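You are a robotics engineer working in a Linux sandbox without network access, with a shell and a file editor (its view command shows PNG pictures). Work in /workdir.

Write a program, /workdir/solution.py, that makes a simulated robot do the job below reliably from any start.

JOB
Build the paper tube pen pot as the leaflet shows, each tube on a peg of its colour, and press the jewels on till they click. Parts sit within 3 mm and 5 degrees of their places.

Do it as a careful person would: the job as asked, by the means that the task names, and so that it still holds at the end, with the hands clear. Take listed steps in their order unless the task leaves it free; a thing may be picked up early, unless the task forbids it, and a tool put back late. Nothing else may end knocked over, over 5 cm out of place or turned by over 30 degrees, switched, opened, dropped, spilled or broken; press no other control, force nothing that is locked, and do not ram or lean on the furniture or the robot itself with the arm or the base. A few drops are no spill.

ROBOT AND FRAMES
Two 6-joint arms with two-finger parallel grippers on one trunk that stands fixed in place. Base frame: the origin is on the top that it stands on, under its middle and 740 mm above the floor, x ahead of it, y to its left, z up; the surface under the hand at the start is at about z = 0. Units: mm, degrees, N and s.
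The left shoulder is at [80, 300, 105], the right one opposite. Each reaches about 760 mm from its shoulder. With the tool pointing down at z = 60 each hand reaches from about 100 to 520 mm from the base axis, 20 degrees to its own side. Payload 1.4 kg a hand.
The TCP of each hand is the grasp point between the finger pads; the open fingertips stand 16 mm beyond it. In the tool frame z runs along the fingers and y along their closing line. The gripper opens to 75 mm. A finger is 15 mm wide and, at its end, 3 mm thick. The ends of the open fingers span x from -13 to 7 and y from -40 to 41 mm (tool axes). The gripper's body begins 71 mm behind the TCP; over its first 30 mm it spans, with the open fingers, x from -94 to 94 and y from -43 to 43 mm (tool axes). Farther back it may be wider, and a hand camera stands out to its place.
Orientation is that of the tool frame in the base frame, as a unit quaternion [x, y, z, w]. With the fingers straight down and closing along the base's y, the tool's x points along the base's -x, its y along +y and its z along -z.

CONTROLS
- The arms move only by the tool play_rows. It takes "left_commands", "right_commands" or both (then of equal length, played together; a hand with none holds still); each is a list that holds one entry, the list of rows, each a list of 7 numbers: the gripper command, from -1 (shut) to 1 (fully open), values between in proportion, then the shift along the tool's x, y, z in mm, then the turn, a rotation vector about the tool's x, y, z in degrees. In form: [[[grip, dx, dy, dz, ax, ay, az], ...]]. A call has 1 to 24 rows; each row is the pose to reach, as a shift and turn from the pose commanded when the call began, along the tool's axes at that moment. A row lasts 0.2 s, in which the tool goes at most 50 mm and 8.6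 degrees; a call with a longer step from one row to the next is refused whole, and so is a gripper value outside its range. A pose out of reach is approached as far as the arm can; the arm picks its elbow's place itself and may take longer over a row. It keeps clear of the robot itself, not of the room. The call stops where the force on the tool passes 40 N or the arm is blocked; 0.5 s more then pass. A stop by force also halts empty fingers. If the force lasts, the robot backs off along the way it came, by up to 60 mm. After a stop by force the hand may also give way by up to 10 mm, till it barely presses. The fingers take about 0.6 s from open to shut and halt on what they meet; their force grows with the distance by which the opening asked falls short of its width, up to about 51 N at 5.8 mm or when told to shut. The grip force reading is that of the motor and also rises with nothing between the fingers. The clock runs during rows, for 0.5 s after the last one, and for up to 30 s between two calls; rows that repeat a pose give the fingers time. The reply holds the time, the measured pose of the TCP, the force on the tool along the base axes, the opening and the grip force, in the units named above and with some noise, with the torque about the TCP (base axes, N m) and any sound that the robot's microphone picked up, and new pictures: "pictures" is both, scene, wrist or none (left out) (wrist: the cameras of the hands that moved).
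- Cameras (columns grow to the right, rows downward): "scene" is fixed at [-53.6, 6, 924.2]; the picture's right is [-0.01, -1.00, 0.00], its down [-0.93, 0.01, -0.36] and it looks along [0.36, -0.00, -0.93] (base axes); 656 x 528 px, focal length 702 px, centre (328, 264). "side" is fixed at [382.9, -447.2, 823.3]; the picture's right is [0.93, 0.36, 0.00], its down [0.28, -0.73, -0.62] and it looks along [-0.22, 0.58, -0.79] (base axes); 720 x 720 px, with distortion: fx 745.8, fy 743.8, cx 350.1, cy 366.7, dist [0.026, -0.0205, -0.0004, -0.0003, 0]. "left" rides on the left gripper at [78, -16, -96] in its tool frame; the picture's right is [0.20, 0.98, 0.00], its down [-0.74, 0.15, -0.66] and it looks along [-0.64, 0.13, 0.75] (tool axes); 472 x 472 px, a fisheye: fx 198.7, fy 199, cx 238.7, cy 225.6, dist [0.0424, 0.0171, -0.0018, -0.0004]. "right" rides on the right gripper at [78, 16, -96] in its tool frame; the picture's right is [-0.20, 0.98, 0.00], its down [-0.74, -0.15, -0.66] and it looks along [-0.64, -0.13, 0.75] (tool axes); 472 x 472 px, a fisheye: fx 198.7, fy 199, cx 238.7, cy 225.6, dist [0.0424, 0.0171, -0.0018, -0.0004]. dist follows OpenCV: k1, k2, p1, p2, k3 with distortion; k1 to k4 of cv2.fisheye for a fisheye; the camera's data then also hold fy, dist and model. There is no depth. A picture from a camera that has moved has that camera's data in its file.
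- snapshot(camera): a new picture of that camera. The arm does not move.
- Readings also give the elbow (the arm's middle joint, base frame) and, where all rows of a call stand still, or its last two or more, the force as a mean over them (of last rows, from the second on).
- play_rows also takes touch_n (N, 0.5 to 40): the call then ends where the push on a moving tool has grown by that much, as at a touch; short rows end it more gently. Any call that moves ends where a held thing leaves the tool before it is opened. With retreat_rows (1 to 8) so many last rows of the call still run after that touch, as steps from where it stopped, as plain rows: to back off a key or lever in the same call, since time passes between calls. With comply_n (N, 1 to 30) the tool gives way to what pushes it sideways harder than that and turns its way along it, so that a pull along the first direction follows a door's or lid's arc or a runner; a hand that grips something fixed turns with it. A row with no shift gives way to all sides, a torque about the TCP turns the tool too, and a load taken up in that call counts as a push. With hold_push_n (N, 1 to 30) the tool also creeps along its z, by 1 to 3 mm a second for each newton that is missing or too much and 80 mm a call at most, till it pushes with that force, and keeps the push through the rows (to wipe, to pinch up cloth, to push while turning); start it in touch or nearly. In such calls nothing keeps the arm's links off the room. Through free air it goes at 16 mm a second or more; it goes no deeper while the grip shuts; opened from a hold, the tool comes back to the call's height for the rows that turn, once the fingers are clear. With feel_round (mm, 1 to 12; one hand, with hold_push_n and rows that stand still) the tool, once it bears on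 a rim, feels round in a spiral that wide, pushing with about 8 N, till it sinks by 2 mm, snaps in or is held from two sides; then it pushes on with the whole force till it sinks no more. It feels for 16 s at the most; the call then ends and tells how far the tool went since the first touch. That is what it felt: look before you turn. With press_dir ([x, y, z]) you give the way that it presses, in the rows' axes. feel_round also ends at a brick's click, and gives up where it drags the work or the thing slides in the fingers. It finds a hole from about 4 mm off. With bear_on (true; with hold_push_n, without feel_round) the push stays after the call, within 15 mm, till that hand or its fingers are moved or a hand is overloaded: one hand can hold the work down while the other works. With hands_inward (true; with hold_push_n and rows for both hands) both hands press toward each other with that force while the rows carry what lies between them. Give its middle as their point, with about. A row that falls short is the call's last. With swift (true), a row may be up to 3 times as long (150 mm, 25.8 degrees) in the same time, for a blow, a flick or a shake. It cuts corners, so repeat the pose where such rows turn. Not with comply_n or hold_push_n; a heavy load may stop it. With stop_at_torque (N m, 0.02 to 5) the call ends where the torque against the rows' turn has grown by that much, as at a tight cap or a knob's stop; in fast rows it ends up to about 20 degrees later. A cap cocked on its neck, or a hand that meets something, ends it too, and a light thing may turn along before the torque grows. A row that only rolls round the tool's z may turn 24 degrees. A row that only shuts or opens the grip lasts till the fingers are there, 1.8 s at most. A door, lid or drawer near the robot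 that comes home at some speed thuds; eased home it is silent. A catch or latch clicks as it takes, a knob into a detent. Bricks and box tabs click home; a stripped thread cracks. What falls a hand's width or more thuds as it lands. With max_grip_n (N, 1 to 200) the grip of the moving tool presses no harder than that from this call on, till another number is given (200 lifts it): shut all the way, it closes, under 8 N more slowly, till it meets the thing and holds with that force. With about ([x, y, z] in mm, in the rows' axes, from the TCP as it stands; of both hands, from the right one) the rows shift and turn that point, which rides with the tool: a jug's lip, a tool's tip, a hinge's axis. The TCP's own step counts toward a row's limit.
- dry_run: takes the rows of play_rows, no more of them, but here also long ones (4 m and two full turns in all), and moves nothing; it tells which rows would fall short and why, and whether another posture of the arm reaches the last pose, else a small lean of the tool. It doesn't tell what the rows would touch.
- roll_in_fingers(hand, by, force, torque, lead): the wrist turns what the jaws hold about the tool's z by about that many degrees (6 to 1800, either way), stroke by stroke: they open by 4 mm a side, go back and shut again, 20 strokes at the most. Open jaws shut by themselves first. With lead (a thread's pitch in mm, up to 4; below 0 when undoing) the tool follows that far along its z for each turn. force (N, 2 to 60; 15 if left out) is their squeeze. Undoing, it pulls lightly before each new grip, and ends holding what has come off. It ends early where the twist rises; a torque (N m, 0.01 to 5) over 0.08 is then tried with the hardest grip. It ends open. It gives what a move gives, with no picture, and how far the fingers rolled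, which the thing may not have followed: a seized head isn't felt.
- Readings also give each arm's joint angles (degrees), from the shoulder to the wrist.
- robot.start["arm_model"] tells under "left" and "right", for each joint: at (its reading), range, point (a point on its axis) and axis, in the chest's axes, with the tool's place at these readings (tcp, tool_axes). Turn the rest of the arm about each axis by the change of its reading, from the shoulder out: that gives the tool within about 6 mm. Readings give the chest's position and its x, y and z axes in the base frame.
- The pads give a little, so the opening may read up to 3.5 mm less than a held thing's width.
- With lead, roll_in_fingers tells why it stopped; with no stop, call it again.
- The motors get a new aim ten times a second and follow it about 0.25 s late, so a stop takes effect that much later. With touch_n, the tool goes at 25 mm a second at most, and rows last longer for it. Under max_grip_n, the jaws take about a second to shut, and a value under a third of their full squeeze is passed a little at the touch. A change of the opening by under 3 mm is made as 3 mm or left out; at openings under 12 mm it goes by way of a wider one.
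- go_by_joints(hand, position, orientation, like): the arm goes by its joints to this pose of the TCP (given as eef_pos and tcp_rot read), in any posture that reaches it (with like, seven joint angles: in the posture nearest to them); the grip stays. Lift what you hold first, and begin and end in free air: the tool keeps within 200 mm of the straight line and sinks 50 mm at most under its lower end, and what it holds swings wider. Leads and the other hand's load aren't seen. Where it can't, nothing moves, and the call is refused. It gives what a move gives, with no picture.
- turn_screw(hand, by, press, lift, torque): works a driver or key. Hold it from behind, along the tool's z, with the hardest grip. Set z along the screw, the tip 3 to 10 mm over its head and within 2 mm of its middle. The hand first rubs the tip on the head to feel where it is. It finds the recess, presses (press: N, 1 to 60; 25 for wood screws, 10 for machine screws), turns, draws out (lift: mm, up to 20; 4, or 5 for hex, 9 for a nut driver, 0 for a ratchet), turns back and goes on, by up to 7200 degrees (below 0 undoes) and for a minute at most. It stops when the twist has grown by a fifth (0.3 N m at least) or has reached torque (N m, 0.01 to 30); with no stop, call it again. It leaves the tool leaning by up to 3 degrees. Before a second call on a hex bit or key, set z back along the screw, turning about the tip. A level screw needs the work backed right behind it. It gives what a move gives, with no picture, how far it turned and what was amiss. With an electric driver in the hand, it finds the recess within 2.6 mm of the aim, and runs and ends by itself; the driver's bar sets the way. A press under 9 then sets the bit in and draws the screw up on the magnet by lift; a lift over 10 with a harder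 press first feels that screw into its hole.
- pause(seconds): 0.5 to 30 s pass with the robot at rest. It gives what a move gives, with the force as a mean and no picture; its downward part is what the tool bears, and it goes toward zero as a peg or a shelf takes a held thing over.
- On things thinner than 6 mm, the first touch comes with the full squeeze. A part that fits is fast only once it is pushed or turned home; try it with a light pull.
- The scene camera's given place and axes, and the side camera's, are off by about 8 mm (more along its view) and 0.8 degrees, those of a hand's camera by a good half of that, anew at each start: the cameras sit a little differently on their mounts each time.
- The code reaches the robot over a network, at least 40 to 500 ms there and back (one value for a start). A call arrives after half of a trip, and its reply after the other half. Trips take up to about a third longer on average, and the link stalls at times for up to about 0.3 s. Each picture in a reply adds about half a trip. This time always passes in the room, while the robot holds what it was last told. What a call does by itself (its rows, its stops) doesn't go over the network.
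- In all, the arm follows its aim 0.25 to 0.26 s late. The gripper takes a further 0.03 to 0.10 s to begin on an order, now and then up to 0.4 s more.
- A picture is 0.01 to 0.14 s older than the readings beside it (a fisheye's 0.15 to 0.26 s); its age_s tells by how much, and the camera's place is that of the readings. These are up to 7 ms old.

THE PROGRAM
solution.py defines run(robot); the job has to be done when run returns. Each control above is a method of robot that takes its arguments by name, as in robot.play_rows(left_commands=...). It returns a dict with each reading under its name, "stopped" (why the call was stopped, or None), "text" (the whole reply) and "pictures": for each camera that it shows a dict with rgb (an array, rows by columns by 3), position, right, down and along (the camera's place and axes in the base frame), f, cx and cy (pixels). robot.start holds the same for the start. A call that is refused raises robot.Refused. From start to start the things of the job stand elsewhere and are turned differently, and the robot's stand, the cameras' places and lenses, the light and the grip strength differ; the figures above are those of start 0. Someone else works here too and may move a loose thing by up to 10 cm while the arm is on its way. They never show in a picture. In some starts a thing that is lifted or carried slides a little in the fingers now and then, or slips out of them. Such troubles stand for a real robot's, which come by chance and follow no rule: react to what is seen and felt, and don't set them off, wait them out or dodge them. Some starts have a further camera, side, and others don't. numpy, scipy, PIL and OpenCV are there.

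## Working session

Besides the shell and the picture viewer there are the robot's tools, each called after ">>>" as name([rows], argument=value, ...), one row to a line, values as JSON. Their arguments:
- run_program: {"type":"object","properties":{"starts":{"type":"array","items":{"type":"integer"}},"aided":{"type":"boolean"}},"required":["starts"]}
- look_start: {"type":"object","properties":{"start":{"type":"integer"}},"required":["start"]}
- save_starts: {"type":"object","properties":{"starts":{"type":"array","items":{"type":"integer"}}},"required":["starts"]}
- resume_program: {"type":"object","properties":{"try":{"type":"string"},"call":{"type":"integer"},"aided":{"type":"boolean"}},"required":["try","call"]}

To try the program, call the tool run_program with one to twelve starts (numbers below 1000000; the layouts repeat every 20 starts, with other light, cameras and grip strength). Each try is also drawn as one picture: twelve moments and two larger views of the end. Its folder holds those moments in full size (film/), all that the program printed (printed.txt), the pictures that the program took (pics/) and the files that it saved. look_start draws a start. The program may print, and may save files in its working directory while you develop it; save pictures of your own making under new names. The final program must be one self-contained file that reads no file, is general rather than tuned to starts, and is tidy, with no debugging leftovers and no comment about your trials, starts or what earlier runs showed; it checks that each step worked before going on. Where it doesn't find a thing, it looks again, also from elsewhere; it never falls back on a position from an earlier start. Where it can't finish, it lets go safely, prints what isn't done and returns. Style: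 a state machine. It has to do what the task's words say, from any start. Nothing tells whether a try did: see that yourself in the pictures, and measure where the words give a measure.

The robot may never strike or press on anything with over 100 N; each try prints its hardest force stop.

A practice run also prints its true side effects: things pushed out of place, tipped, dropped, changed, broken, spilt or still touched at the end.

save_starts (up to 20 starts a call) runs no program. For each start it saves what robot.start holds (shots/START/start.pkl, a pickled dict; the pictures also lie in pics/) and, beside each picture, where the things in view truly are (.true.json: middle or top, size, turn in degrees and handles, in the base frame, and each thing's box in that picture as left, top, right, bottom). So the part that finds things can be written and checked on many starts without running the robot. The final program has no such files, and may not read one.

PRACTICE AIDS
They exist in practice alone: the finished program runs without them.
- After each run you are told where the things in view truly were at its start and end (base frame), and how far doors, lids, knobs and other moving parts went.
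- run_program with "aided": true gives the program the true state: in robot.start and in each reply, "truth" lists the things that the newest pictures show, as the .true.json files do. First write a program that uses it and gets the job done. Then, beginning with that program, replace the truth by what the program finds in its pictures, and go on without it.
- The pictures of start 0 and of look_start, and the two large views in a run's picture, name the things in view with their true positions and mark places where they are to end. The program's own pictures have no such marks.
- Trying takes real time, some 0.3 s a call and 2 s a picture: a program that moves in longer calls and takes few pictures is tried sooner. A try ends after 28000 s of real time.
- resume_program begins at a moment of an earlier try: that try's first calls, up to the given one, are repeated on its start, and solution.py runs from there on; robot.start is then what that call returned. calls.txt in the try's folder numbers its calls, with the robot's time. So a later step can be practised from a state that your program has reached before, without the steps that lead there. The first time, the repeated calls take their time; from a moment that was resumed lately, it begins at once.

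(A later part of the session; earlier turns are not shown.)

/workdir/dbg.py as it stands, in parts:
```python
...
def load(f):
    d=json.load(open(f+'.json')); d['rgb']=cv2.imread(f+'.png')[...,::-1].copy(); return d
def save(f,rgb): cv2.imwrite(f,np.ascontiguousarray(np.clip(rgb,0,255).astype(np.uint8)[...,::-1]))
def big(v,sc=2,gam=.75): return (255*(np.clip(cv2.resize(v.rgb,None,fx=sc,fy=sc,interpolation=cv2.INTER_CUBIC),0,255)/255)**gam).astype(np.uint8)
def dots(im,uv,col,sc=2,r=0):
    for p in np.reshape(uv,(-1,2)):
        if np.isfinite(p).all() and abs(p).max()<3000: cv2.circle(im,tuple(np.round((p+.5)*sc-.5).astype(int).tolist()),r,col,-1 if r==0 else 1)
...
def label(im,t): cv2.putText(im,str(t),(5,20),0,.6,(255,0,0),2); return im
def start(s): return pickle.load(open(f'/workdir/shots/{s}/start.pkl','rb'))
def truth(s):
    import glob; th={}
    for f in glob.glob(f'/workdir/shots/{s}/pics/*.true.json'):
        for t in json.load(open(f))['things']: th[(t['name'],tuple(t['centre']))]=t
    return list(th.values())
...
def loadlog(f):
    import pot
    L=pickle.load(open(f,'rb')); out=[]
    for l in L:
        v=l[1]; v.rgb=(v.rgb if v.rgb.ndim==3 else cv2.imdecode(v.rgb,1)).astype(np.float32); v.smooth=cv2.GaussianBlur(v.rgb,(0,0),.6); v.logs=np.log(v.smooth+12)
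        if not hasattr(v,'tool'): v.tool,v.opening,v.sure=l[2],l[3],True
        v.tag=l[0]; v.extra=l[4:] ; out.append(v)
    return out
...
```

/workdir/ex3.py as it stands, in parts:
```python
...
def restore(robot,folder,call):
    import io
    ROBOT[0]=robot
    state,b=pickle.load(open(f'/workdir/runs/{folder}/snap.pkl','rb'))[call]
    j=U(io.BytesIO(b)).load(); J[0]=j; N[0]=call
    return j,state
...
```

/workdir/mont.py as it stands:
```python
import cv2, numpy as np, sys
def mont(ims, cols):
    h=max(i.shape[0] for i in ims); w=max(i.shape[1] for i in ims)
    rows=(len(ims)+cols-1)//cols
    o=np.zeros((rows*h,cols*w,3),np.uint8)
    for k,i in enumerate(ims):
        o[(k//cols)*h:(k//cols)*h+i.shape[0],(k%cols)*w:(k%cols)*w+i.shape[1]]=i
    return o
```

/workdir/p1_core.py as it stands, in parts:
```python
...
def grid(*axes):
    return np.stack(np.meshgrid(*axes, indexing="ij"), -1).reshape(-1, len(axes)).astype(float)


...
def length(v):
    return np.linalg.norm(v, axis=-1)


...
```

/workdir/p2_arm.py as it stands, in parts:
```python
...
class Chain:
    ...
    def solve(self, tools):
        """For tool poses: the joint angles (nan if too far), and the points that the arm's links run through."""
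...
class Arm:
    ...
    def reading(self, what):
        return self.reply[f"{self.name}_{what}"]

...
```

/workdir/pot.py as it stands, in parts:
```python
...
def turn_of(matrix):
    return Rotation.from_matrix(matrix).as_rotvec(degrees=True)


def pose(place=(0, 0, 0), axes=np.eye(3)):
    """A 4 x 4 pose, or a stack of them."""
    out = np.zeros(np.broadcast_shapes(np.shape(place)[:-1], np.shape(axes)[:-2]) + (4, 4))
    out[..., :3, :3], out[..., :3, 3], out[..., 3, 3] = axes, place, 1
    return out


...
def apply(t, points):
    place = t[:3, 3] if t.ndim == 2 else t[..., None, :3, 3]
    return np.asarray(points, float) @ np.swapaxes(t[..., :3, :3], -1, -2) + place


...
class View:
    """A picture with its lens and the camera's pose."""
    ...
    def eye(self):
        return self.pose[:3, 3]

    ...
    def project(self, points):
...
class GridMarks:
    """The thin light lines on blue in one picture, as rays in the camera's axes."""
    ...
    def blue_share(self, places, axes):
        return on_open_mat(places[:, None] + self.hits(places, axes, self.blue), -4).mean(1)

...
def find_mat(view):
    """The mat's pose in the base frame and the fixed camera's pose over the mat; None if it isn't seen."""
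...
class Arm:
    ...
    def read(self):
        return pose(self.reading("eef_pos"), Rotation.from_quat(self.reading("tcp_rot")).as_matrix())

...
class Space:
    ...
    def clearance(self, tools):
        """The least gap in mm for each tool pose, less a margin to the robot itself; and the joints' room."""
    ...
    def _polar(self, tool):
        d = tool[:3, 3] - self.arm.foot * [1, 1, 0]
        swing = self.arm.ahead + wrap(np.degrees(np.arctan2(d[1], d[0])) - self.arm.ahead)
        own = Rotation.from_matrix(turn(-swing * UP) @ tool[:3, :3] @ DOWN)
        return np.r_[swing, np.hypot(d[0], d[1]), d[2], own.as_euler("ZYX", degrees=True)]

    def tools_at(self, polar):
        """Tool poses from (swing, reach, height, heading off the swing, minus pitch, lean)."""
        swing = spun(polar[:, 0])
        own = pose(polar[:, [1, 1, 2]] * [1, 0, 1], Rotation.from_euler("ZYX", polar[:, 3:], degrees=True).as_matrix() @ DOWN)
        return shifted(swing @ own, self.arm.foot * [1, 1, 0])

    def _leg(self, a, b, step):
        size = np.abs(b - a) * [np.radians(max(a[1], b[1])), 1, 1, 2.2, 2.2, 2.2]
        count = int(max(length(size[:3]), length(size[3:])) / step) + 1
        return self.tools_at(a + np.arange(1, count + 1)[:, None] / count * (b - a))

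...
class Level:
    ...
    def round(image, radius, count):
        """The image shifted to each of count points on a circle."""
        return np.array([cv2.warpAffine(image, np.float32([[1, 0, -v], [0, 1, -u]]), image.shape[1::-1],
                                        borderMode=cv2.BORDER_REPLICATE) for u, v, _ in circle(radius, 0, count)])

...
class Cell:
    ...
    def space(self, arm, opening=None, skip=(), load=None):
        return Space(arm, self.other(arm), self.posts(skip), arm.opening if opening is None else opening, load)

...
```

View /workdir/v/a.png

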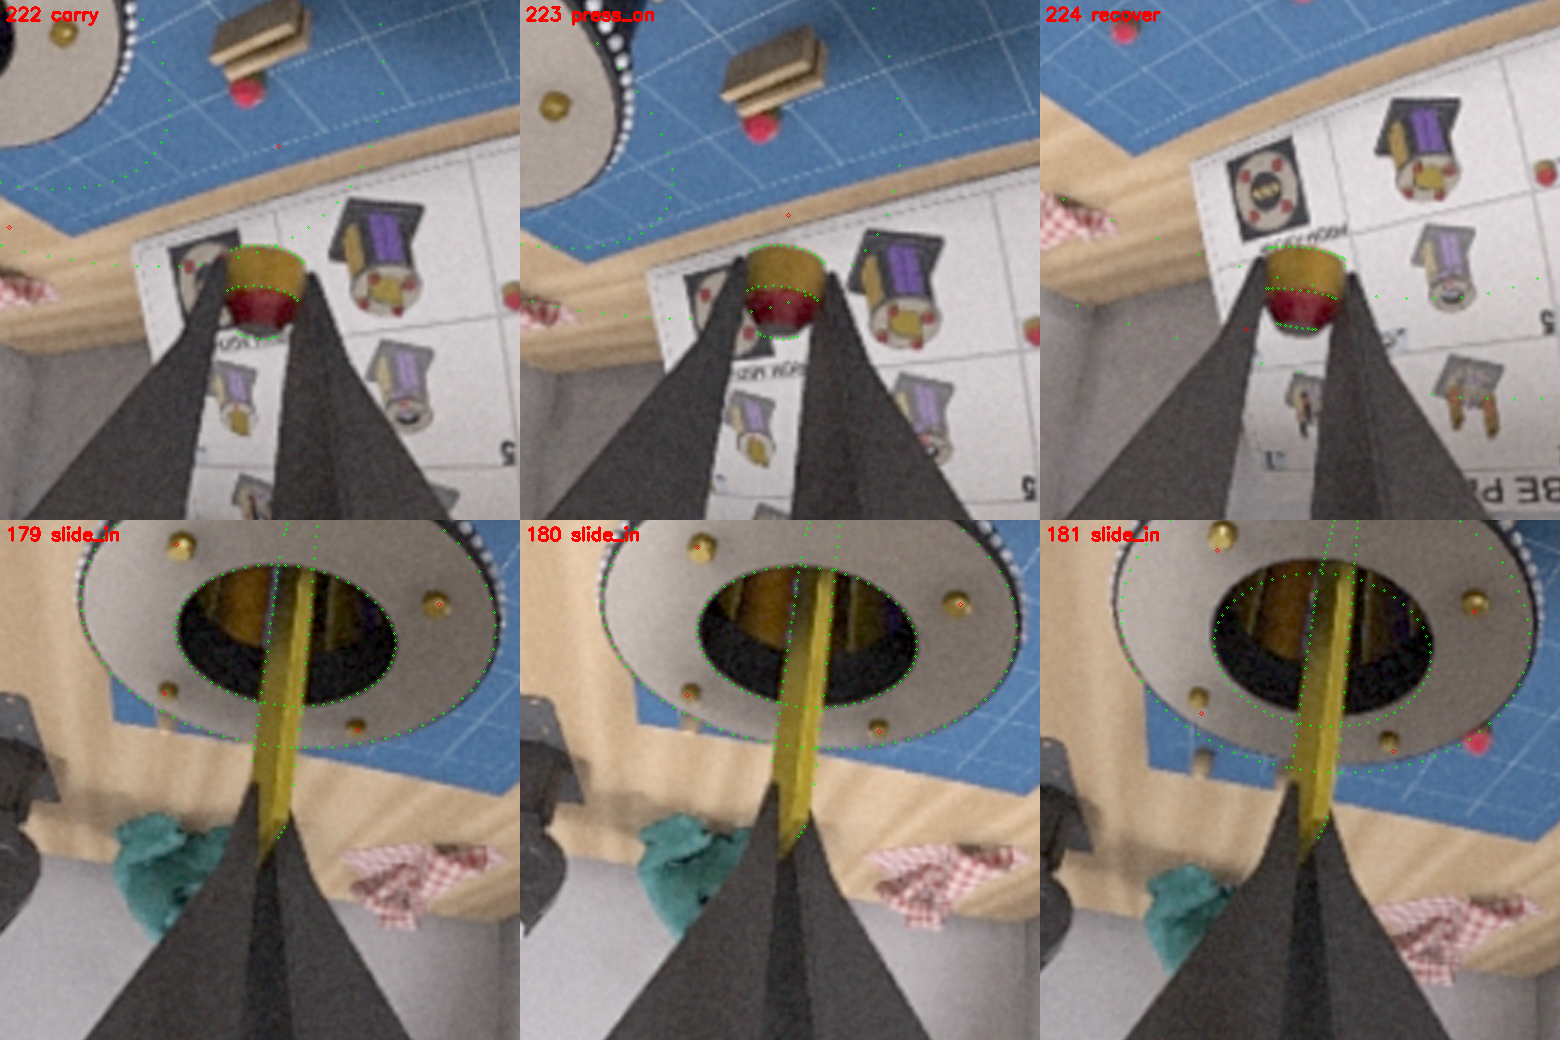

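```bash
cd /workdir && python3 - <<'E'
from dbg import *
from pot import *
L=loadlog('runs/015_start40/log.pkl')
for i in range(216,226):
    v=L[i]; (base,parts,fx),k,held=v.extra
    rim=[p for p in parts if p.name=='rim'][0]
    print(i,v.sure,rim.spot,turn_of(rim.pose[:3,:3]),base.spot,v.tool[:3,3],v.read[:3,3])
E
```

```text
216 True [ -3.5    2.66 105.42] [  0.07   0.14 -91.19] [-1.29 -0.06  8.  ] [-35.58  36.4  149.59] [198.5  77.3 154. ]
217 True [ -2.42   1.89 105.  ] [  0.07   0.13 -88.43] [-1.29 -0.06  8.  ] [-36.68  36.38 148.47] [196.5  76.4 152.8]
218 True [ -0.67   0.67 104.24] [  0.07   0.14 -91.77] [-1.29 -0.06  8.  ] [-35.05  34.   144.25] [198.8  74.7 148.7]
219 True [  3.85  -1.3  103.41] [  0.06   0.14 -93.86] [-1.29 -0.06  8.  ] [-30.71  35.41 146.49] [203.4  76.2 150.9]
220 True [  7.55   1.14 103.34] [  0.06   0.14 -93.86] [-1.29 -0.06  8.  ] [-31.89  42.96 147.79] [202.4  83.9 152.2]
221 True [  9.94  -2.9  103.65] [  0.06   0.14 -93.86] [-1.29 -0.06  8.  ] [-29.74  43.83 259.18] [205.9  85.9 262.5]
222 True [  9.94  -2.9  103.65] [  0.06   0.14 -93.86] [-1.29 -0.06  8.  ] [ 75.04  51.73 174.95] [312.4  93.9 179.1]
223 True [  9.94  -2.9  103.65] [  0.06   0.14 -93.86] [-1.29 -0.06  8.  ] [ 75.05  52.   155.26] [311.4  93.5 159.5]
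224 True [  9.32  -3.53 103.54] [  0.06   0.14 -93.86] [-1.29 -0.06  8.  ] [ 75.18  52.12 254.66] [313.7  95.  258.5]
225 True [  9.32  -3.53 103.54] [  0.06   0.14 -93.86] [-1.29 -0.06  8.  ] [ 75.2   52.02 255.  ] [313.7  95.  258.5]
```

```bash
cd /workdir && python3 - <<'E'
from dbg import *
from pot import *
import pickle
for s,r in ((40,range(205,226,2)),(53,range(208,222,2)),(63,range(220,232,2))):
    L=pickle.load(open(f'runs/015_start{s}/log.pkl','rb'))
    print(s,[(i,round(float(np.linalg.det([p for p in L[i][4][1] if p.name=='rim'][0].pose[:3,:3])),4)) for i in r])
E
grep -B6 -A3 "no free way" runs/015_start48/out.txt | cut -c1-160 | head -14
```

```text
40 [(205, 1.0), (207, 1.0), (209, 1.0), (211, 1.0), (213, 1.0002), (215, 1.0021), (217, 1.0187), (219, 1.1812), (221, 4.4772), (223, 4.4772), (225, 89.746)]
53 [(208, 1.0), (210, 1.0002), (212, 1.002), (214, 1.018), (216, 1.1738), (218, 4.231), (220, 4.231)]
63 [(220, 1.0), (222, 1.0), (224, 0.9999), (226, 0.9989), (228, 0.9903), (230, 0.9159)]
343s #123     watch v118 d=[0. 0. 0. 0. 0. 0.] q=0.88 op=18.6 off=[-5.5  3.6 97.1] tilt=0.6 F=[0.0, 2.4, 0.9]
347s #124     watch v119 d=[-0.4  0.   0.6 -0.  -0.4  0. ] q=0.83 op=18.6 off=[-6.4  3.9 48.3] tilt=0.3 F=[0.1, 0.1, 0.5]
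348s #125     watch v120 d=[ 0.8 -0.6 -0.9  0.3  0.7 -0.2] q=0.85 op=18.6 off=[-1.6 -0.4 40.5] tilt=0.6 F=[0.4, 1.2, 0.2]
350s #126     watch v121 d=[ 0. -0.  0.  0. -0.  0.] q=0.85 op=18.6 off=[ 0.4 -0.2 41.7] tilt=0.3 F=[0.7, 1.7, 0.1]
353s #127     watch v122 d=[ 0.  0.  0.  0. -0. -0.] q=0.80 op=18.6 off=[ 1.4  0.2 21.3] tilt=0.1 F=[0.2, 0.9, 0.1]
357s #129   check v123 [ 0.2 -0.3  0.6  0.2  0.1  0. ] 0.73 choose
357s #129 TROUBLE in choose Trouble('there is no free way') v123
397s #140    TEXT ['right hand out of reach, approached as far as the arm can: row 5 (row 5: joint 4 at its end (1 is at the shoulder); short by 8.0 mm and 0.0 
397s #140 TROUBLE in search Trouble('the right arm was stopped on its way: the arm fell short') v127
431s #150    TEXT ['right hand out of reach, approached as far as the arm can: row 5 (row 5: joint 4 at its end (1 is at the shoulder); short by 7.0 mm and 0.0 
```

```bash
cd /workdir && cat fake.py t8.py; grep CHOOSE runs/015_start48/out.txt | cut -c1-120; cat > t17.py <<'E'
from ex3 import *
class R: Refused=KeyError
j,state=restore(R(),'015_start48',129)
for a in j.arms:
    sp=j.space(a); print(a.name,a.tool[:3,3],sp._polar(a.tool),sp.clearance(a.tool[None]),a.reading('joint angles'),a.chain.solve((a.mat@a.tool)[None])[0], a.chain.range.T)
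print(j.plan.arm.name)
M=pickle.load(open('runs/015_start48/moves.pkl','rb'))
for m in M:
    if 130<=m[0]<=141:
        n=m[2]; r=m[4]; print(m[0],m[1],n,len(m[3][n+'_commands'][0]),r[n+'_eef_pos'],r[n+'_joint angles'],[l for l in r['text'].split('\n') if 'reach' in l])
E
python3 t17.py
```

```text
# kinematic stand-in for planning tests
from pot import *; from dbg import *
class Fake:
    def __init__(s,k): s.start=start(k); s.state=dict(s.start); s.rows=0
    def play_rows(s,**k):
        for n in ('left','right'):
            if n+'_commands' in k:
                r=k[n+'_commands'][0][-1]; s.rows+=len(k[n+'_commands'][0])
                t=pose(s.state[n+'_eef_pos'],Rotation.from_quat(s.state[n+'_tcp_rot']).as_matrix())@pose(r[1:4],turn(r[4:]))
                s.state[n+'_eef_pos']=t[:3,3]; s.state[n+'_tcp_rot']=Rotation.from_matrix(t[:3,:3]).as_quat(); s.state[n+'_opening']=(r[0]+1)*37.5
        return dict(s.state,pictures={},stopped=None)
import os
def mats():
    if not os.path.exists('/workdir/mats.pkl'): pickle.dump([find_mat(View(start(s)['pictures']['scene'])) for s in range(20)],open('/workdir/mats.pkl','wb'))
    return pickle.load(open('/workdir/mats.pkl','rb'))
from fake import *
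import time
np.set_printoptions(precision=0)
for s,(m,e) in enumerate(mats()):
    R=Fake(s); c=Cell(R,m,e); t=time.time(); o=f'{s} '
    for a in c.arms:
        o+=f'| foot{a.foot[:2]} c0={c.space(a).clearance(a.tool[None])[0][0]:.0f} '
        try:
            for u,v in ((140,140),(0,170),(20,30),(150,20)):
                g=c.vantage(a,np.array([u,a.side*v]),margin=25.)
                if g is None: o+='none '; continue
                n=R.rows; c.travel(a,g,margin=20.); p=c.space(a)._polar(g); o+=f'{R.rows-n}:{p[3]:.0f},{-p[4]:.0f} '
            n=R.rows; c.park(a); o+=f'park {R.rows-n} {c.space(a)._polar(a.tool)[:3]}'
        except Trouble as x: o+=str(x)
    print(o,round(time.time()-t,1))
50s #12 CHOOSE left gold tube at [  15.2 -115.1] seat 9 cost 0.2 rel 25 pitch 22 turn -15.0
88s #27 CHOOSE left gold tube at [ 15.2 168.4] seat 2 cost 0.5 rel 25 pitch 30 turn 300.0
129s #43 CHOOSE left gold tube at [ -39.7 -115.1] seat 8 cost 0.9 rel -27 pitch 22 turn 75.0
168s #58 CHOOSE left gold tube at [-39.9 221.6] seat 8 cost 2.3 rel 32 pitch 30 turn 285.0
204s #71 CHOOSE left black tube at [  15.3 -167.9] seat 1 cost 0.1 rel -0 pitch 22 turn 30.0
237s #83 CHOOSE left black tube at [ 15.3 115.4] seat 7 cost 0.6 rel 26 pitch 30 turn 300.0
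273s #97 CHOOSE left black tube at [ -39.6 -220.9] seat 4 cost 1.8 rel 11 pitch 30 turn -300.0
316s #113 CHOOSE right black tube at [-39.8 115.2] seat 4 cost 2.3 rel -2 pitch 46 turn -45.0
left [-19.1 294.6 216.5] [ 43.9 210.1 216.5   0.8 -20.2   0.4] (array([25.4]), array([7.9])) [-40.3, -16.3, 0.0, 97.2, 80.1, 91.3, 2.1] [[-43.9 -18.2  98.3  79.7  90.8   1.1]] [[-148.  -88.    2.  -88.    2. -118.]
 [ 173.  118.  175.   88.  178.  118.]]
right [-34.9  24.3 180.7] [ 73.6 495.6 180.7 -43.9 -46.2   1.1] (array([25.4]), array([32.3])) [77.9, 27.8, 0.0, 65.0, 55.7, 120.4, 42.9] [[ 81.9  28.3  63.6  54.4 123.7  40.9]] [[-148.  -88.    2.  -88.    2. -118.]
 [ 173.  118.  175.   88.  178.  118.]]Traceback (most recent call last):
  File "/workdir/t17.py", line 6, in <module>
    print(j.plan.arm.name)
          ^^^^^^^^^^
AttributeError: 'NoneType' object has no attribute 'arm'
```

```bash
cd /workdir && cat > t17.py <<'E'
from ex3 import *
class R: Refused=KeyError
j,state=restore(R(),'015_start48',129)
a=j.arms[1]; sp=j.space(a); print(a.foot,j.arms[0].foot,sp.trunk)
picks = grid(a.ahead + a.side * np.arange(-120, 46, 15), [210, 250, 290], [215, 260], [0], [-20, -32], [0])
tools = sp.tools_at(picks)
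cost = sp.cost(tools, 15.0) / 10 - length(tools[:, :2, 3] - [30, 0]) / 50 + picks[:, 1] / 60
g=tools[cost.argmin()]; print(picks[cost.argmin()],g[:3,3])
t=sp._leg(sp._polar(a.tool),sp._polar(g),30); print(np.array(sp.clearance(t)))
print(np.isfinite(cost).reshape(12,-1).sum(1))
M=pickle.load(open('runs/015_start48/moves.pkl','rb'))
for m in M:
    if 129<=m[0]<=141:
        n=m[2]; r=m[4]; print(m[0],m[1],n,len(m[3][n+'_commands'][0]),r[n+'_eef_pos'],r[n+'_joint angles'],[l for l in r['text'].split('\n') if 'reach' in l])
E
python3 t17.py
```

```text
[-174.8 -451.1   64.2] [-170.5  148.9   64.2] [-232.7 -150.5]
[ -0.4 210.  260.    0.  -32.    0. ] [  35.2 -452.6  260. ]
[[35.  35.  35.  35.  35.  35.  35.  35.  35.  35.  35.  35.  35.  33.  29.2 26.6 25.2 24.9 25.6 27.4 30.1 33.8 35.  35. ]
 [33.5 34.4 35.  35.4 35.5 35.3 35.  34.5 33.8 33.  32.  30.8 29.5 28.1 26.6 24.9 23.2 21.3 19.4 17.3 15.2 13.  10.7  8.3]]
[0 0 0 3 3 4 5 9 9 0 0 0]
129 release right 6 [219.0, 161.7, 171.2] [77.9, 27.8, 0.0, 65.0, 55.7, 120.4, 42.9] []
130 search right 24 [280.5, -303.1, 250.0] [-2.5, -20.0, 0.0, 92.9, 79.1, 88.5, 3.2] []
131 search right 2 [280.6, -303.2, 250.0] [-2.5, -20.0, 0.0, 92.9, 79.1, 88.6, 3.2] []
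132 search left 11 [381.6, 285.8, 196.8] [2.2, 3.3, 0.0, 84.8, 71.2, 89.4, -0.1] []
133 search left 7 [243.2, 314.0, 196.9] [-5.5, -25.8, 0.0, 107.6, 77.3, 87.0, -7.0] []
134 search left 8 [261.7, 178.1, 198.8] [29.3, -14.7, 0.0, 100.2, 74.2, 84.3, -11.7] []
135 search left 7 [392.6, 167.0, 200.5] [21.3, 11.6, 0.0, 74.4, 73.1, 88.8, -0.6] []
136 search left 17 [219.6, 441.8, 211.3] [-41.5, -17.1, 0.0, 98.7, 79.1, 90.4, 1.0] []
137 search right 17 [384.8, 1.8, 192.6] [42.4, 21.8, 0.0, 65.4, 62.5, 90.4, 6.9] []
138 search right 8 [246.6, -34.9, 192.6] [54.5, 6.4, 0.0, 81.8, 74.6, 94.1, 18.5] []
139 search right 7 [267.9, 101.0, 190.2] [62.0, 24.3, 0.0, 62.3, 63.4, 90.3, 7.1] []
140 search right 7 [388.9, 77.4, 186.5] [46.6, 50.2, 0.0, 18.4, 84.1, 81.2, -6.7] ['right hand out of reach, approached as far as the arm can: row 5 (row 5: joint 4 at its end (1 is at the shoulder); short by 8.0 mm and 0.0 degrees)']
141 search right 21 [278.7, -299.3, 248.4] [-2.5, -21.2, 0.0, 94.2, 78.2, 87.4, 3.4] []
```

View /workdir/runs/015_start48/pics/000_scene.png

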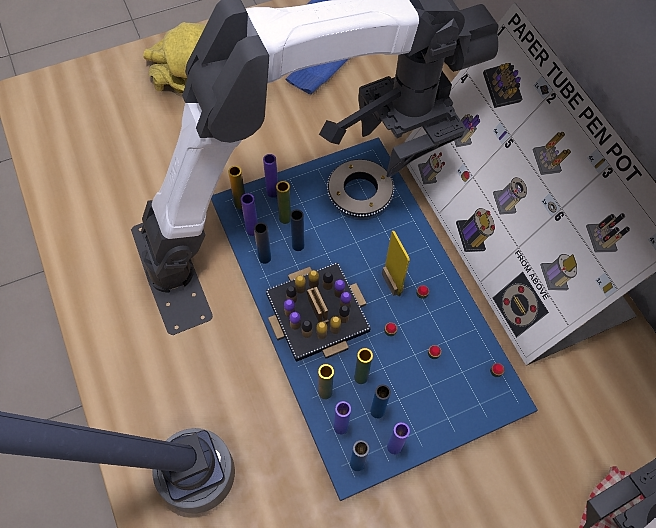

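>>> save_starts(starts=[100,101,102,103,104,105,106,107,108,109,110,111,112,113,114,115,116,117,118,119])

```text
shots/100: start.pkl, pics/000_scene.true.json, pics/000_right.true.json, pics/000_left.true.json, pics/000_side.true.json
shots/101: start.pkl, pics/000_scene.true.json, pics/000_right.true.json, pics/000_left.true.json, pics/000_side.true.json
shots/102: start.pkl, pics/000_scene.true.json, pics/000_right.true.json, pics/000_left.true.json, pics/000_side.true.json
shots/103: start.pkl, pics/000_scene.true.json, pics/000_right.true.json, pics/000_left.true.json, pics/000_side.true.json
shots/104: start.pkl, pics/000_scene.true.json, pics/000_right.true.json, pics/000_left.true.json, pics/000_side.true.json
shots/105: start.pkl, pics/000_scene.true.json, pics/000_right.true.json, pics/000_left.true.json, pics/000_side.true.json
shots/106: start.pkl, pics/000_scene.true.json, pics/000_right.true.json, pics/000_left.true.json, pics/000_side.true.json
shots/107: start.pkl, pics/000_scene.true.json, pics/000_right.true.json, pics/000_left.true.json, pics/000_side.true.json
shots/108: start.pkl, pics/000_scene.true.json, pics/000_right.true.json, pics/000_left.true.json, pics/000_side.true.json
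shots/109: start.pkl, pics/000_scene.true.json, pics/000_right.true.json, pics/000_left.true.json, pics/000_side.true.json
shots/110: start.pkl, pics/000_scene.true.json, pics/000_right.true.json, pics/000_left.true.json, pics/000_side.true.json
shots/111: start.pkl, pics/000_scene.true.json, pics/000_right.true.json, pics/000_left.true.json, pics/000_side.true.json
shots/112: start.pkl, pics/000_scene.true.json, pics/000_right.true.json, pics/000_left.true.json, pics/000_side.true.json
shots/113: start.pkl, pics/000_scene.true.json, pics/000_right.true.json, pics/000_left.true.json, pics/000_side.true.json
shots/114: start.pkl, pics/000_scene.true.json, pics/000_right.true.json, pics/000_left.true.json, pics/000_side.true.json
shots/115: start.pkl, pics/000_scene.true.json, pics/000_right.true.json, pics/000_left.true.json, pics/000_side.true.json
shots/116: start.pkl, pics/000_scene.true.json, pics/000_right.true.json, pics/000_left.true.json, pics/000_side.true.json
shots/117: start.pkl, pics/000_scene.true.json, pics/000_right.true.json, pics/000_left.true.json, pics/000_side.true.json
shots/118: start.pkl, pics/000_scene.true.json, pics/000_right.true.json, pics/000_left.true.json, pics/000_side.true.json
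shots/119: start.pkl, pics/000_scene.true.json, pics/000_right.true.json, pics/000_left.true.json, pics/000_side.true.json
```

>>> save_starts(starts=[120,121,122,123,124,125,126,127,128,129,130,131,132,133,134,135,136,137,138,139])

```text
shots/120: start.pkl, pics/000_scene.true.json, pics/000_right.true.json, pics/000_left.true.json, pics/000_side.true.json
shots/121: start.pkl, pics/000_scene.true.json, pics/000_right.true.json, pics/000_left.true.json, pics/000_side.true.json
shots/122: start.pkl, pics/000_scene.true.json, pics/000_right.true.json, pics/000_left.true.json, pics/000_side.true.json
shots/123: start.pkl, pics/000_scene.true.json, pics/000_right.true.json, pics/000_left.true.json, pics/000_side.true.json
shots/124: start.pkl, pics/000_scene.true.json, pics/000_right.true.json, pics/000_left.true.json, pics/000_side.true.json
shots/125: start.pkl, pics/000_scene.true.json, pics/000_right.true.json, pics/000_left.true.json, pics/000_side.true.json
shots/126: start.pkl, pics/000_scene.true.json, pics/000_right.true.json, pics/000_left.true.json, pics/000_side.true.json
shots/127: start.pkl, pics/000_scene.true.json, pics/000_right.true.json, pics/000_left.true.json, pics/000_side.true.json
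shots/128: start.pkl, pics/000_scene.true.json, pics/000_right.true.json, pics/000_left.true.json, pics/000_side.true.json
shots/129: start.pkl, pics/000_scene.true.json, pics/000_right.true.json, pics/000_left.true.json, pics/000_side.true.json
shots/130: start.pkl, pics/000_scene.true.json, pics/000_right.true.json, pics/000_left.true.json, pics/000_side.true.json
shots/131: start.pkl, pics/000_scene.true.json, pics/000_right.true.json, pics/000_left.true.json, pics/000_side.true.json
shots/132: start.pkl, pics/000_scene.true.json, pics/000_right.true.json, pics/000_left.true.json, pics/000_side.true.json
shots/133: start.pkl, pics/000_scene.true.json, pics/000_right.true.json, pics/000_left.true.json, pics/000_side.true.json
shots/134: start.pkl, pics/000_scene.true.json, pics/000_right.true.json, pics/000_left.true.json, pics/000_side.true.json
shots/135: start.pkl, pics/000_scene.true.json, pics/000_right.true.json, pics/000_left.true.json, pics/000_side.true.json
shots/136: start.pkl, pics/000_scene.true.json, pics/000_right.true.json, pics/000_left.true.json, pics/000_side.true.json
shots/137: start.pkl, pics/000_scene.true.json, pics/000_right.true.json, pics/000_left.true.json, pics/000_side.true.json
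shots/138: start.pkl, pics/000_scene.true.json, pics/000_right.true.json, pics/000_left.true.json, pics/000_side.true.json
shots/139: start.pkl, pics/000_scene.true.json, pics/000_right.true.json, pics/000_left.true.json, pics/000_side.true.json
```

```bash
cd /workdir
cat > t18.py <<'E'
from dbg import *
from pot import *
import os
ims=[]
for s in list(range(20))+list(range(100,140)):
    st=start(s); o=f'{s} '
    card=[t for t in truth(s) if 'divider' in t['name']][0]['centre']
    for c in ('scene','side'):
        if c not in st['pictures']: o+='| no '+c; continue
        v=View(st['pictures'][c]); f=find_mat(v)
        o+=f'| {c} {v.eye.round()} f{v.focal[0]:.0f} '+('NONE' if f is None else str((apply(f[0],[120,0,68])-card)[:2].round()))
    print(o)
    if s>=100: ims.append(label(cv2.resize(st['pictures']['scene']['rgb'],(246,198),interpolation=cv2.INTER_AREA),s))
save('v/a.png',mont(ims,7))
E
python3 t18.py | awk 'NR>20 || /NONE/'
```

```text
6 | scene [147. -35. 984.] f643 [4. 6.]| side [-484. 1791.  840.] f981 NONE
18 | scene [116.  38. 984.] f654 [-2.  7.]| side [-1062.  1909.  1519.] f981 NONE
100 | scene [-82.   1. 912.] f725 [2. 4.]| side [-256. 1520. 1456.] f981 [-14.   3.]
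101 | scene [ 70.  78. 953.] f613 [-6. 10.]| side [ 221.  706. 1089.] f981 [-16.  -2.]
102 | scene [308.  55. 989.] f581 [9. 2.]| side [-198.  985.  596.] f981 [-3.  1.]
103 | scene [  98. -169.  962.] f658 [ 5. -2.]| side [ 420.  420. 1290.] f981 [-4.  0.]
104 | scene [ -75. -115.  951.] f603 [4. 2.]| side [ 180.  334. 1304.] f981 [2. 0.]
105 | scene [ 23. -38. 950.] f612 [-6.  8.]| side [-312. 1487. 1472.] f981 [-6. -4.]
106 | scene [151. -95. 979.] f551 [-4. -2.]| side [ 482.  329. 1279.] f981 [0. 6.]
107 | scene [-16. 235. 952.] f716 [-1.  8.]| side [604. 381. 861.] f857 [-3.  4.]
108 | scene [  13. -177.  961.] f657 [-5.  1.]| side [-190.  629. 1125.] f981 [-12.   0.]
109 | scene [ 66. 102. 926.] f581 [-0.  9.]| side [  53. 1078. 1240.] f981 [-0. -9.]
110 | scene [ 299.  -96. 1015.] f555 [ 1. -4.]| side [-452. 1521. 1422.] f981 [ 3. -4.]
111 | scene [ 47. 188. 945.] f606 [-13.  -2.]| side [-175. 1254. 1000.] f981 NONE
112 | scene [ 59. -40. 932.] f650 [11. -2.]| side [ 347.  756. 1019.] f981 [ 0. -8.]
113 | scene [ 189. -162.  997.] f725 [-9. -2.]| side [-117.  689. 1110.] f981 [12.  6.]
114 | scene [ -10. -100.  958.] f589 [-5.  7.]| side [ 282. 1020. 1370.] f981 [  2. -11.]
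115 | scene [  98. -128.  993.] f652 [ 0. -4.]| side [  18. 1180.  389.] f981 [-1.  3.]
116 | scene [ 22. -56. 969.] f598 [5. 5.]| side [407. 521. 796.] f726 [ 1. -0.]
117 | scene [  61. -170.  960.] f650 [-15.  16.]| side [-139. 1219. 1107.] f981 [ 0. -2.]
118 | scene [ 108. -126.  965.] f631 [-1.  2.]| side [273. 514. 849.] f820 [-4. -0.]
119 | scene [-40.  18. 970.] f725 [ 5. 12.]| side [271. 575. 825.] f833 [ 2. -5.]
120 | scene [ 42.  32. 955.] f639 [0. 1.]| side [ 405.  746. 1034.] f981 [-1.  4.]
121 | scene [  2.  -8. 934.] f717 [ -8. -14.]| side [ 404. -277. 1295.] f981 [2. 1.]
122 | scene [  91. -250.  939.] f639 [3. 5.]| side [-123.  210. 1265.] f981 [-1. -5.]
123 | scene [ 317.  -36. 1008.] f720 [5. 2.]| side [  84. 1150.  494.] f981 [6. 5.]
124 | scene [-20. -55. 974.] f662 [5. 4.]| side [-298.  453.  656.] f654 [-5. -4.]
125 | scene [ 169. -103.  971.] f603 [2. 3.]| side [-537. 1794.  765.] f981 NONE
126 | scene [-40. -27. 928.] f725 [-3.  1.]| side [ 400. -100. 1335.] f981 [3. 7.]
127 | scene [-208.  -91.  870.] f600 [-0. -3.]| side [634. 326. 871.] f855 [ 1. -2.]
128 | scene [ 267. -199.  984.] f725 [ 9. -7.]| side [-256. 1031.  613.] f981 [ 5. -9.]
129 | scene [ 10. 110. 906.] f604 [1. 4.]| side [ 150. 1085. 1249.] f981 [7. 1.]
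130 | scene [ 140. -113. 1000.] f586 [ 4. -4.]| side [280. 522. 849.] f843 [ 0. -1.]
131 | scene [  42. -133.  955.] f552 [ 1. -3.]| side [ 397.  380. 1284.] f981 [ 1. -2.]
132 | scene [100. -48. 942.] f617 [-7.  6.]| side [ 316.  767. 1011.] f981 [-3. -4.]
133 | scene [-103. -362.  807.] f725 [ 3. -9.]| side [ 387.   -2. 1023.] f825 [1. 1.]
134 | scene [ 293.   -2. 1000.] f575 [ 4. -8.]| side [-133. -416.  782.] f863 [10. -3.]
135 | scene [ -64. -361.  842.] f725 [-2.  2.]| side [-212. 1018. 1342.] f981 [  4. -12.]
136 | scene [  64. -213.  949.] f642 [-2. -2.]| side [ 356.  832. 1001.] f981 [-4. -1.]
137 | scene [ 74.  -1. 985.] f628 [-6.  1.]| side [ 414.  696. 1110.] f981 [-5. -2.]
138 | scene [  16. -350.  849.] f725 [-4.  1.]| side [386. 506. 848.] f722 [-3. -3.]
139 | scene [ 42. -45. 997.] f619 [8. 1.]| side [ 450.  774. 1101.] f981 [ 4. -1.]
```

View /workdir/v/a.png

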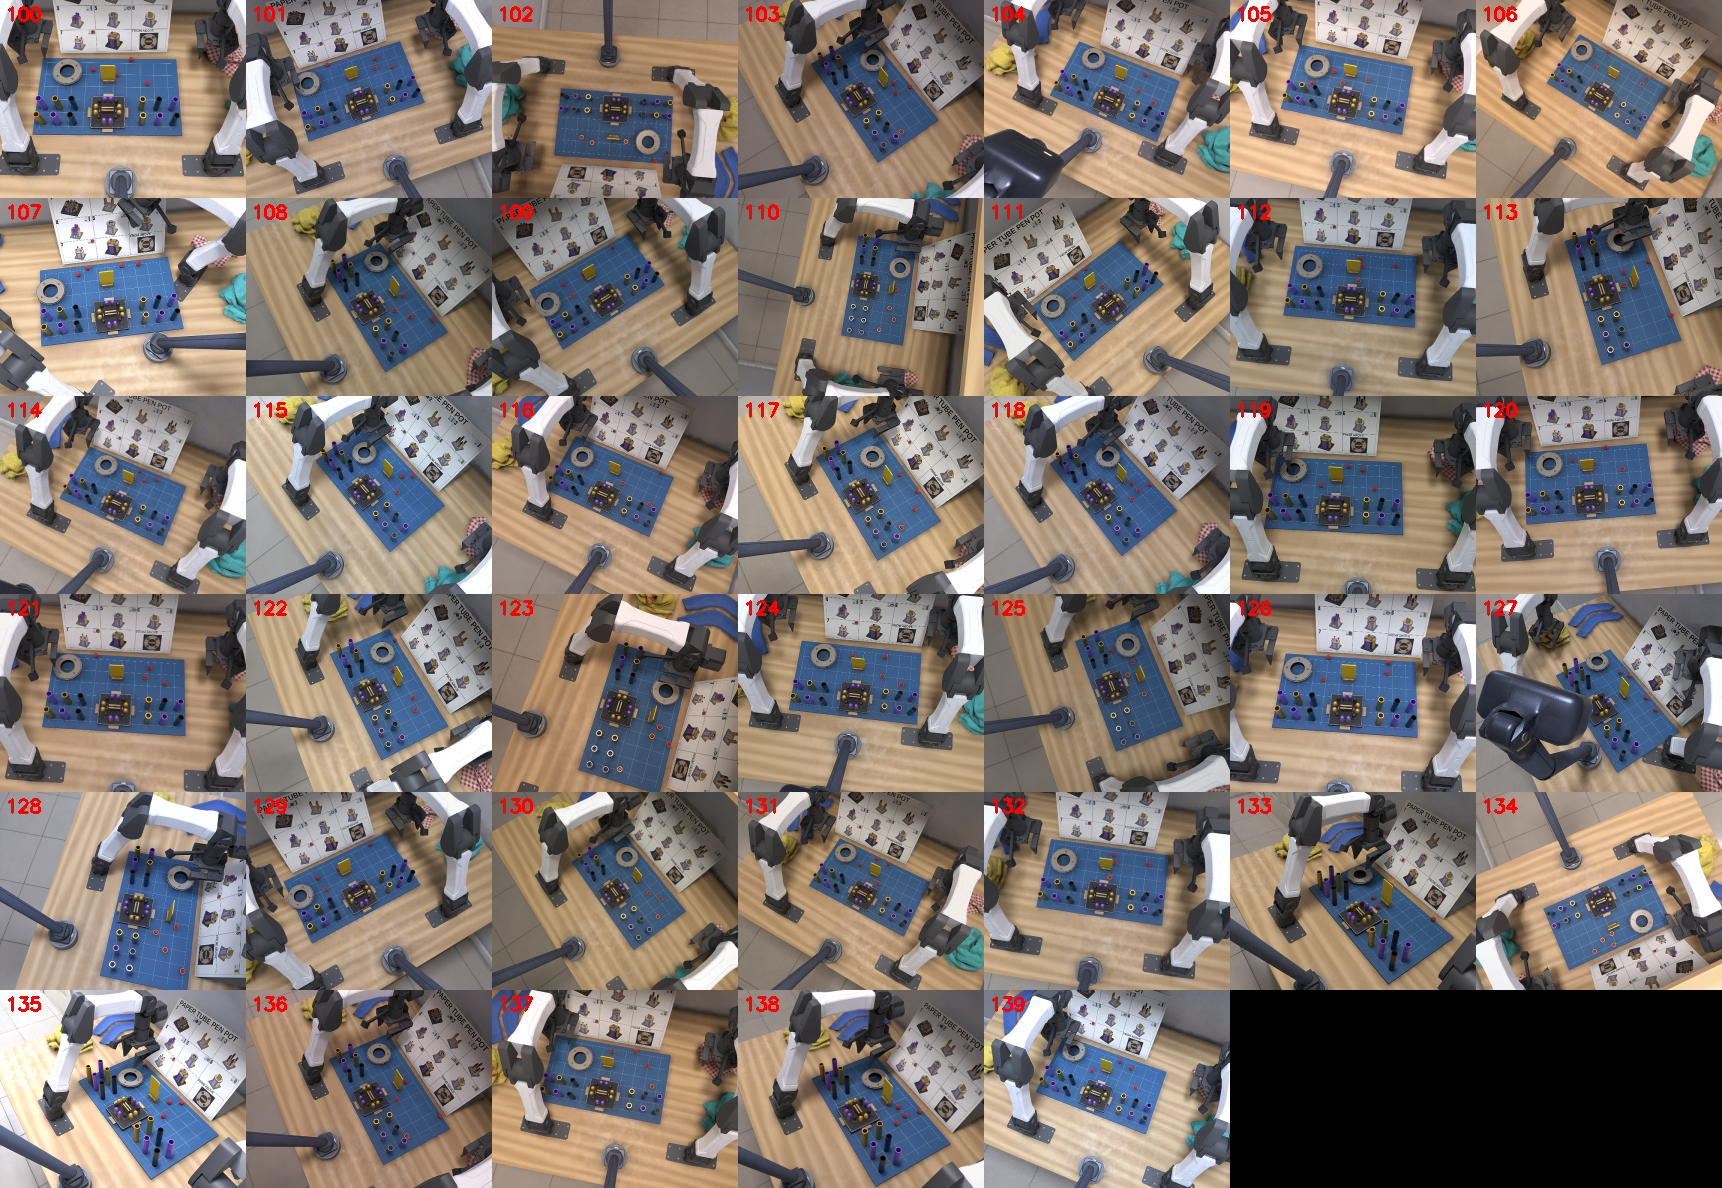

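```bash
cd /workdir && python3 - <<'E'
from dbg import *
from pot import *
ims=[]
for p in (load('runs/015_start44/pics/000_scene'),start(111)['pictures']['side']):
    v=View(p); m=GridMarks(v)
    im=big(v,1,1); dots(im,v.project(v.eye+m.rays[0]@v.pose[:3,:3].T*500),(255,0,0),1); ims.append(im)
save('v/a.png',mont(ims,2))
E
```

```text
(no output)
```

View /workdir/v/a.png

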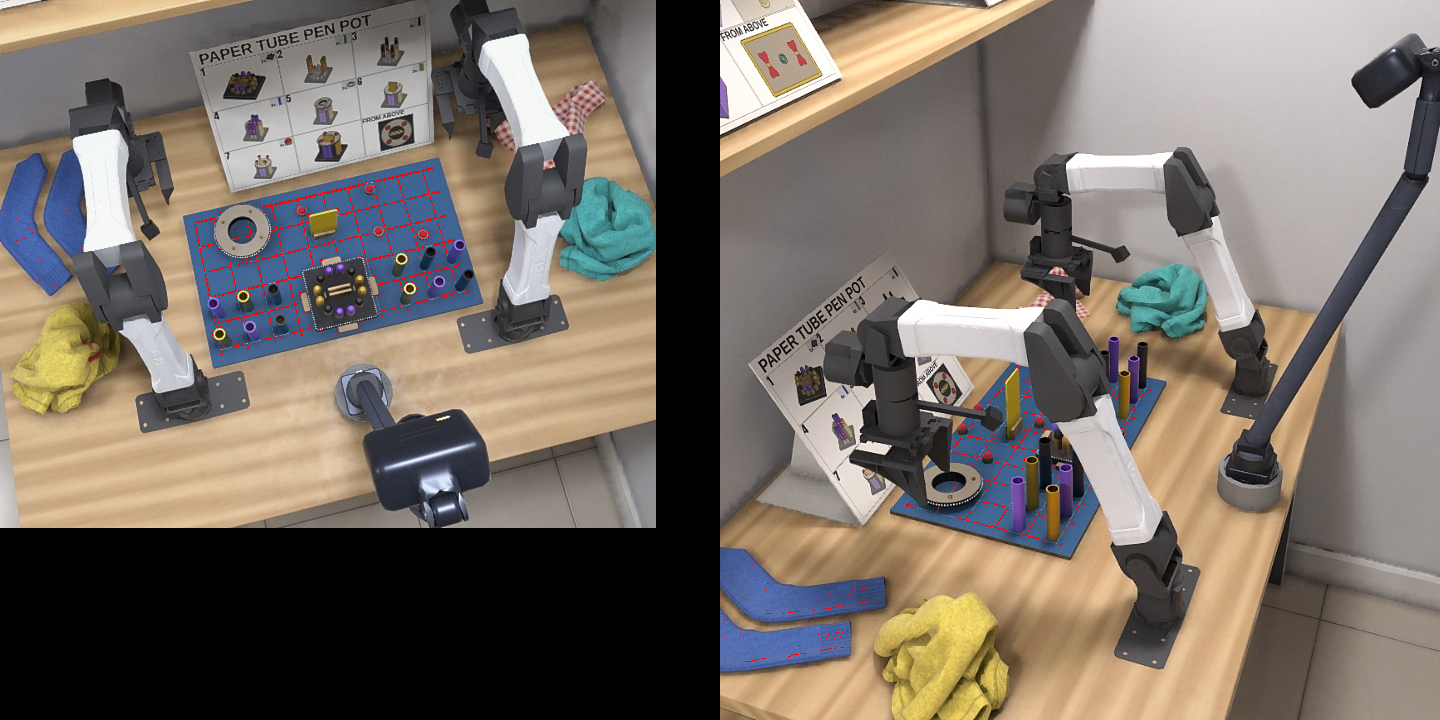

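```bash
cd /workdir && python3 - <<'E'
from dbg import *
from pot import *
import pot
old=GridMarks.settle
def st(self,places,axes,scales,count=None):
    r=old(self,places,axes,scales,count)
    print('   ',self.count,r[2].round(2),self.blue_share(r[0],r[1]).round(2)); return r
GridMarks.settle=st
for p in (load('runs/015_start44/pics/000_scene'),start(111)['pictures']['side'],start(125)['pictures']['side'],start(6)['pictures']['side'],start(18)['pictures']['side'],start(135)['pictures']['scene'],start(110)['pictures']['scene']):
    f=find_mat(View(p)); print(f and f[0][:2,3])
E
```

```text
    2460 [0.13 0.12 0.11 0.06 0.01 0.15 0.08 0.11 0.1  0.08 0.08 0.13] [0.72 0.73 0.67 0.64 0.63 0.62 0.61 0.6  0.59 0.61 0.6  0.57]
    2460 [0.11] [0.73]
None
    890 [0.12 0.17 0.28 0.08 0.07 0.34 0.18 0.22 0.05 0.04 0.41 0.37] [0.62 0.61 0.61 0.6  0.57 0.56 0.58 0.52 0.53 0.53 0.52 0.58]
    890 [0.36] [0.58]
None
    542 [0.14 0.14 0.14 0.1  0.1  0.14 0.13 0.11 0.14 0.11 0.12 0.06] [0.58 0.57 0.57 0.57 0.56 0.61 0.55 0.53 0.54 0.52 0.5  0.49]
    542 [0.13] [0.62]
None
    550 [0.3  0.04 0.04 0.04 0.1  0.3  0.04 0.03 0.31 0.04 0.11 0.31] [0.48 0.37 0.53 0.47 0.53 0.45 0.28 0.35 0.47 0.43 0.49 0.41]
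    550 [0.34] [0.47]
None
    294 [0.09 0.14 0.12 0.1  0.09 0.07 0.12 0.08 0.1  0.08 0.09 0.03] [0.61 0.61 0.59 0.57 0.54 0.58 0.55 0.54 0.5  0.53 0.52 0.53]
    294 [0.12] [0.61]
None
    1898 [0.82 0.74 0.66 0.68 0.63 0.71 0.61 0.54 0.62 0.68 0.56 0.57] [0.9  0.82 0.77 0.75 0.75 0.75 0.71 0.71 0.71 0.69 0.69 0.68]
    1898 [0.83] [0.9]
[286.89 149.02]
    2672 [0.59 0.53 0.5  0.53 0.47 0.48 0.47 0.48 0.48 0.46 0.43 0.42] [0.92 0.82 0.79 0.76 0.78 0.77 0.76 0.69 0.68 0.68 0.69 0.69]
    2672 [0.6] [0.92]
[290.09  92.54]
```

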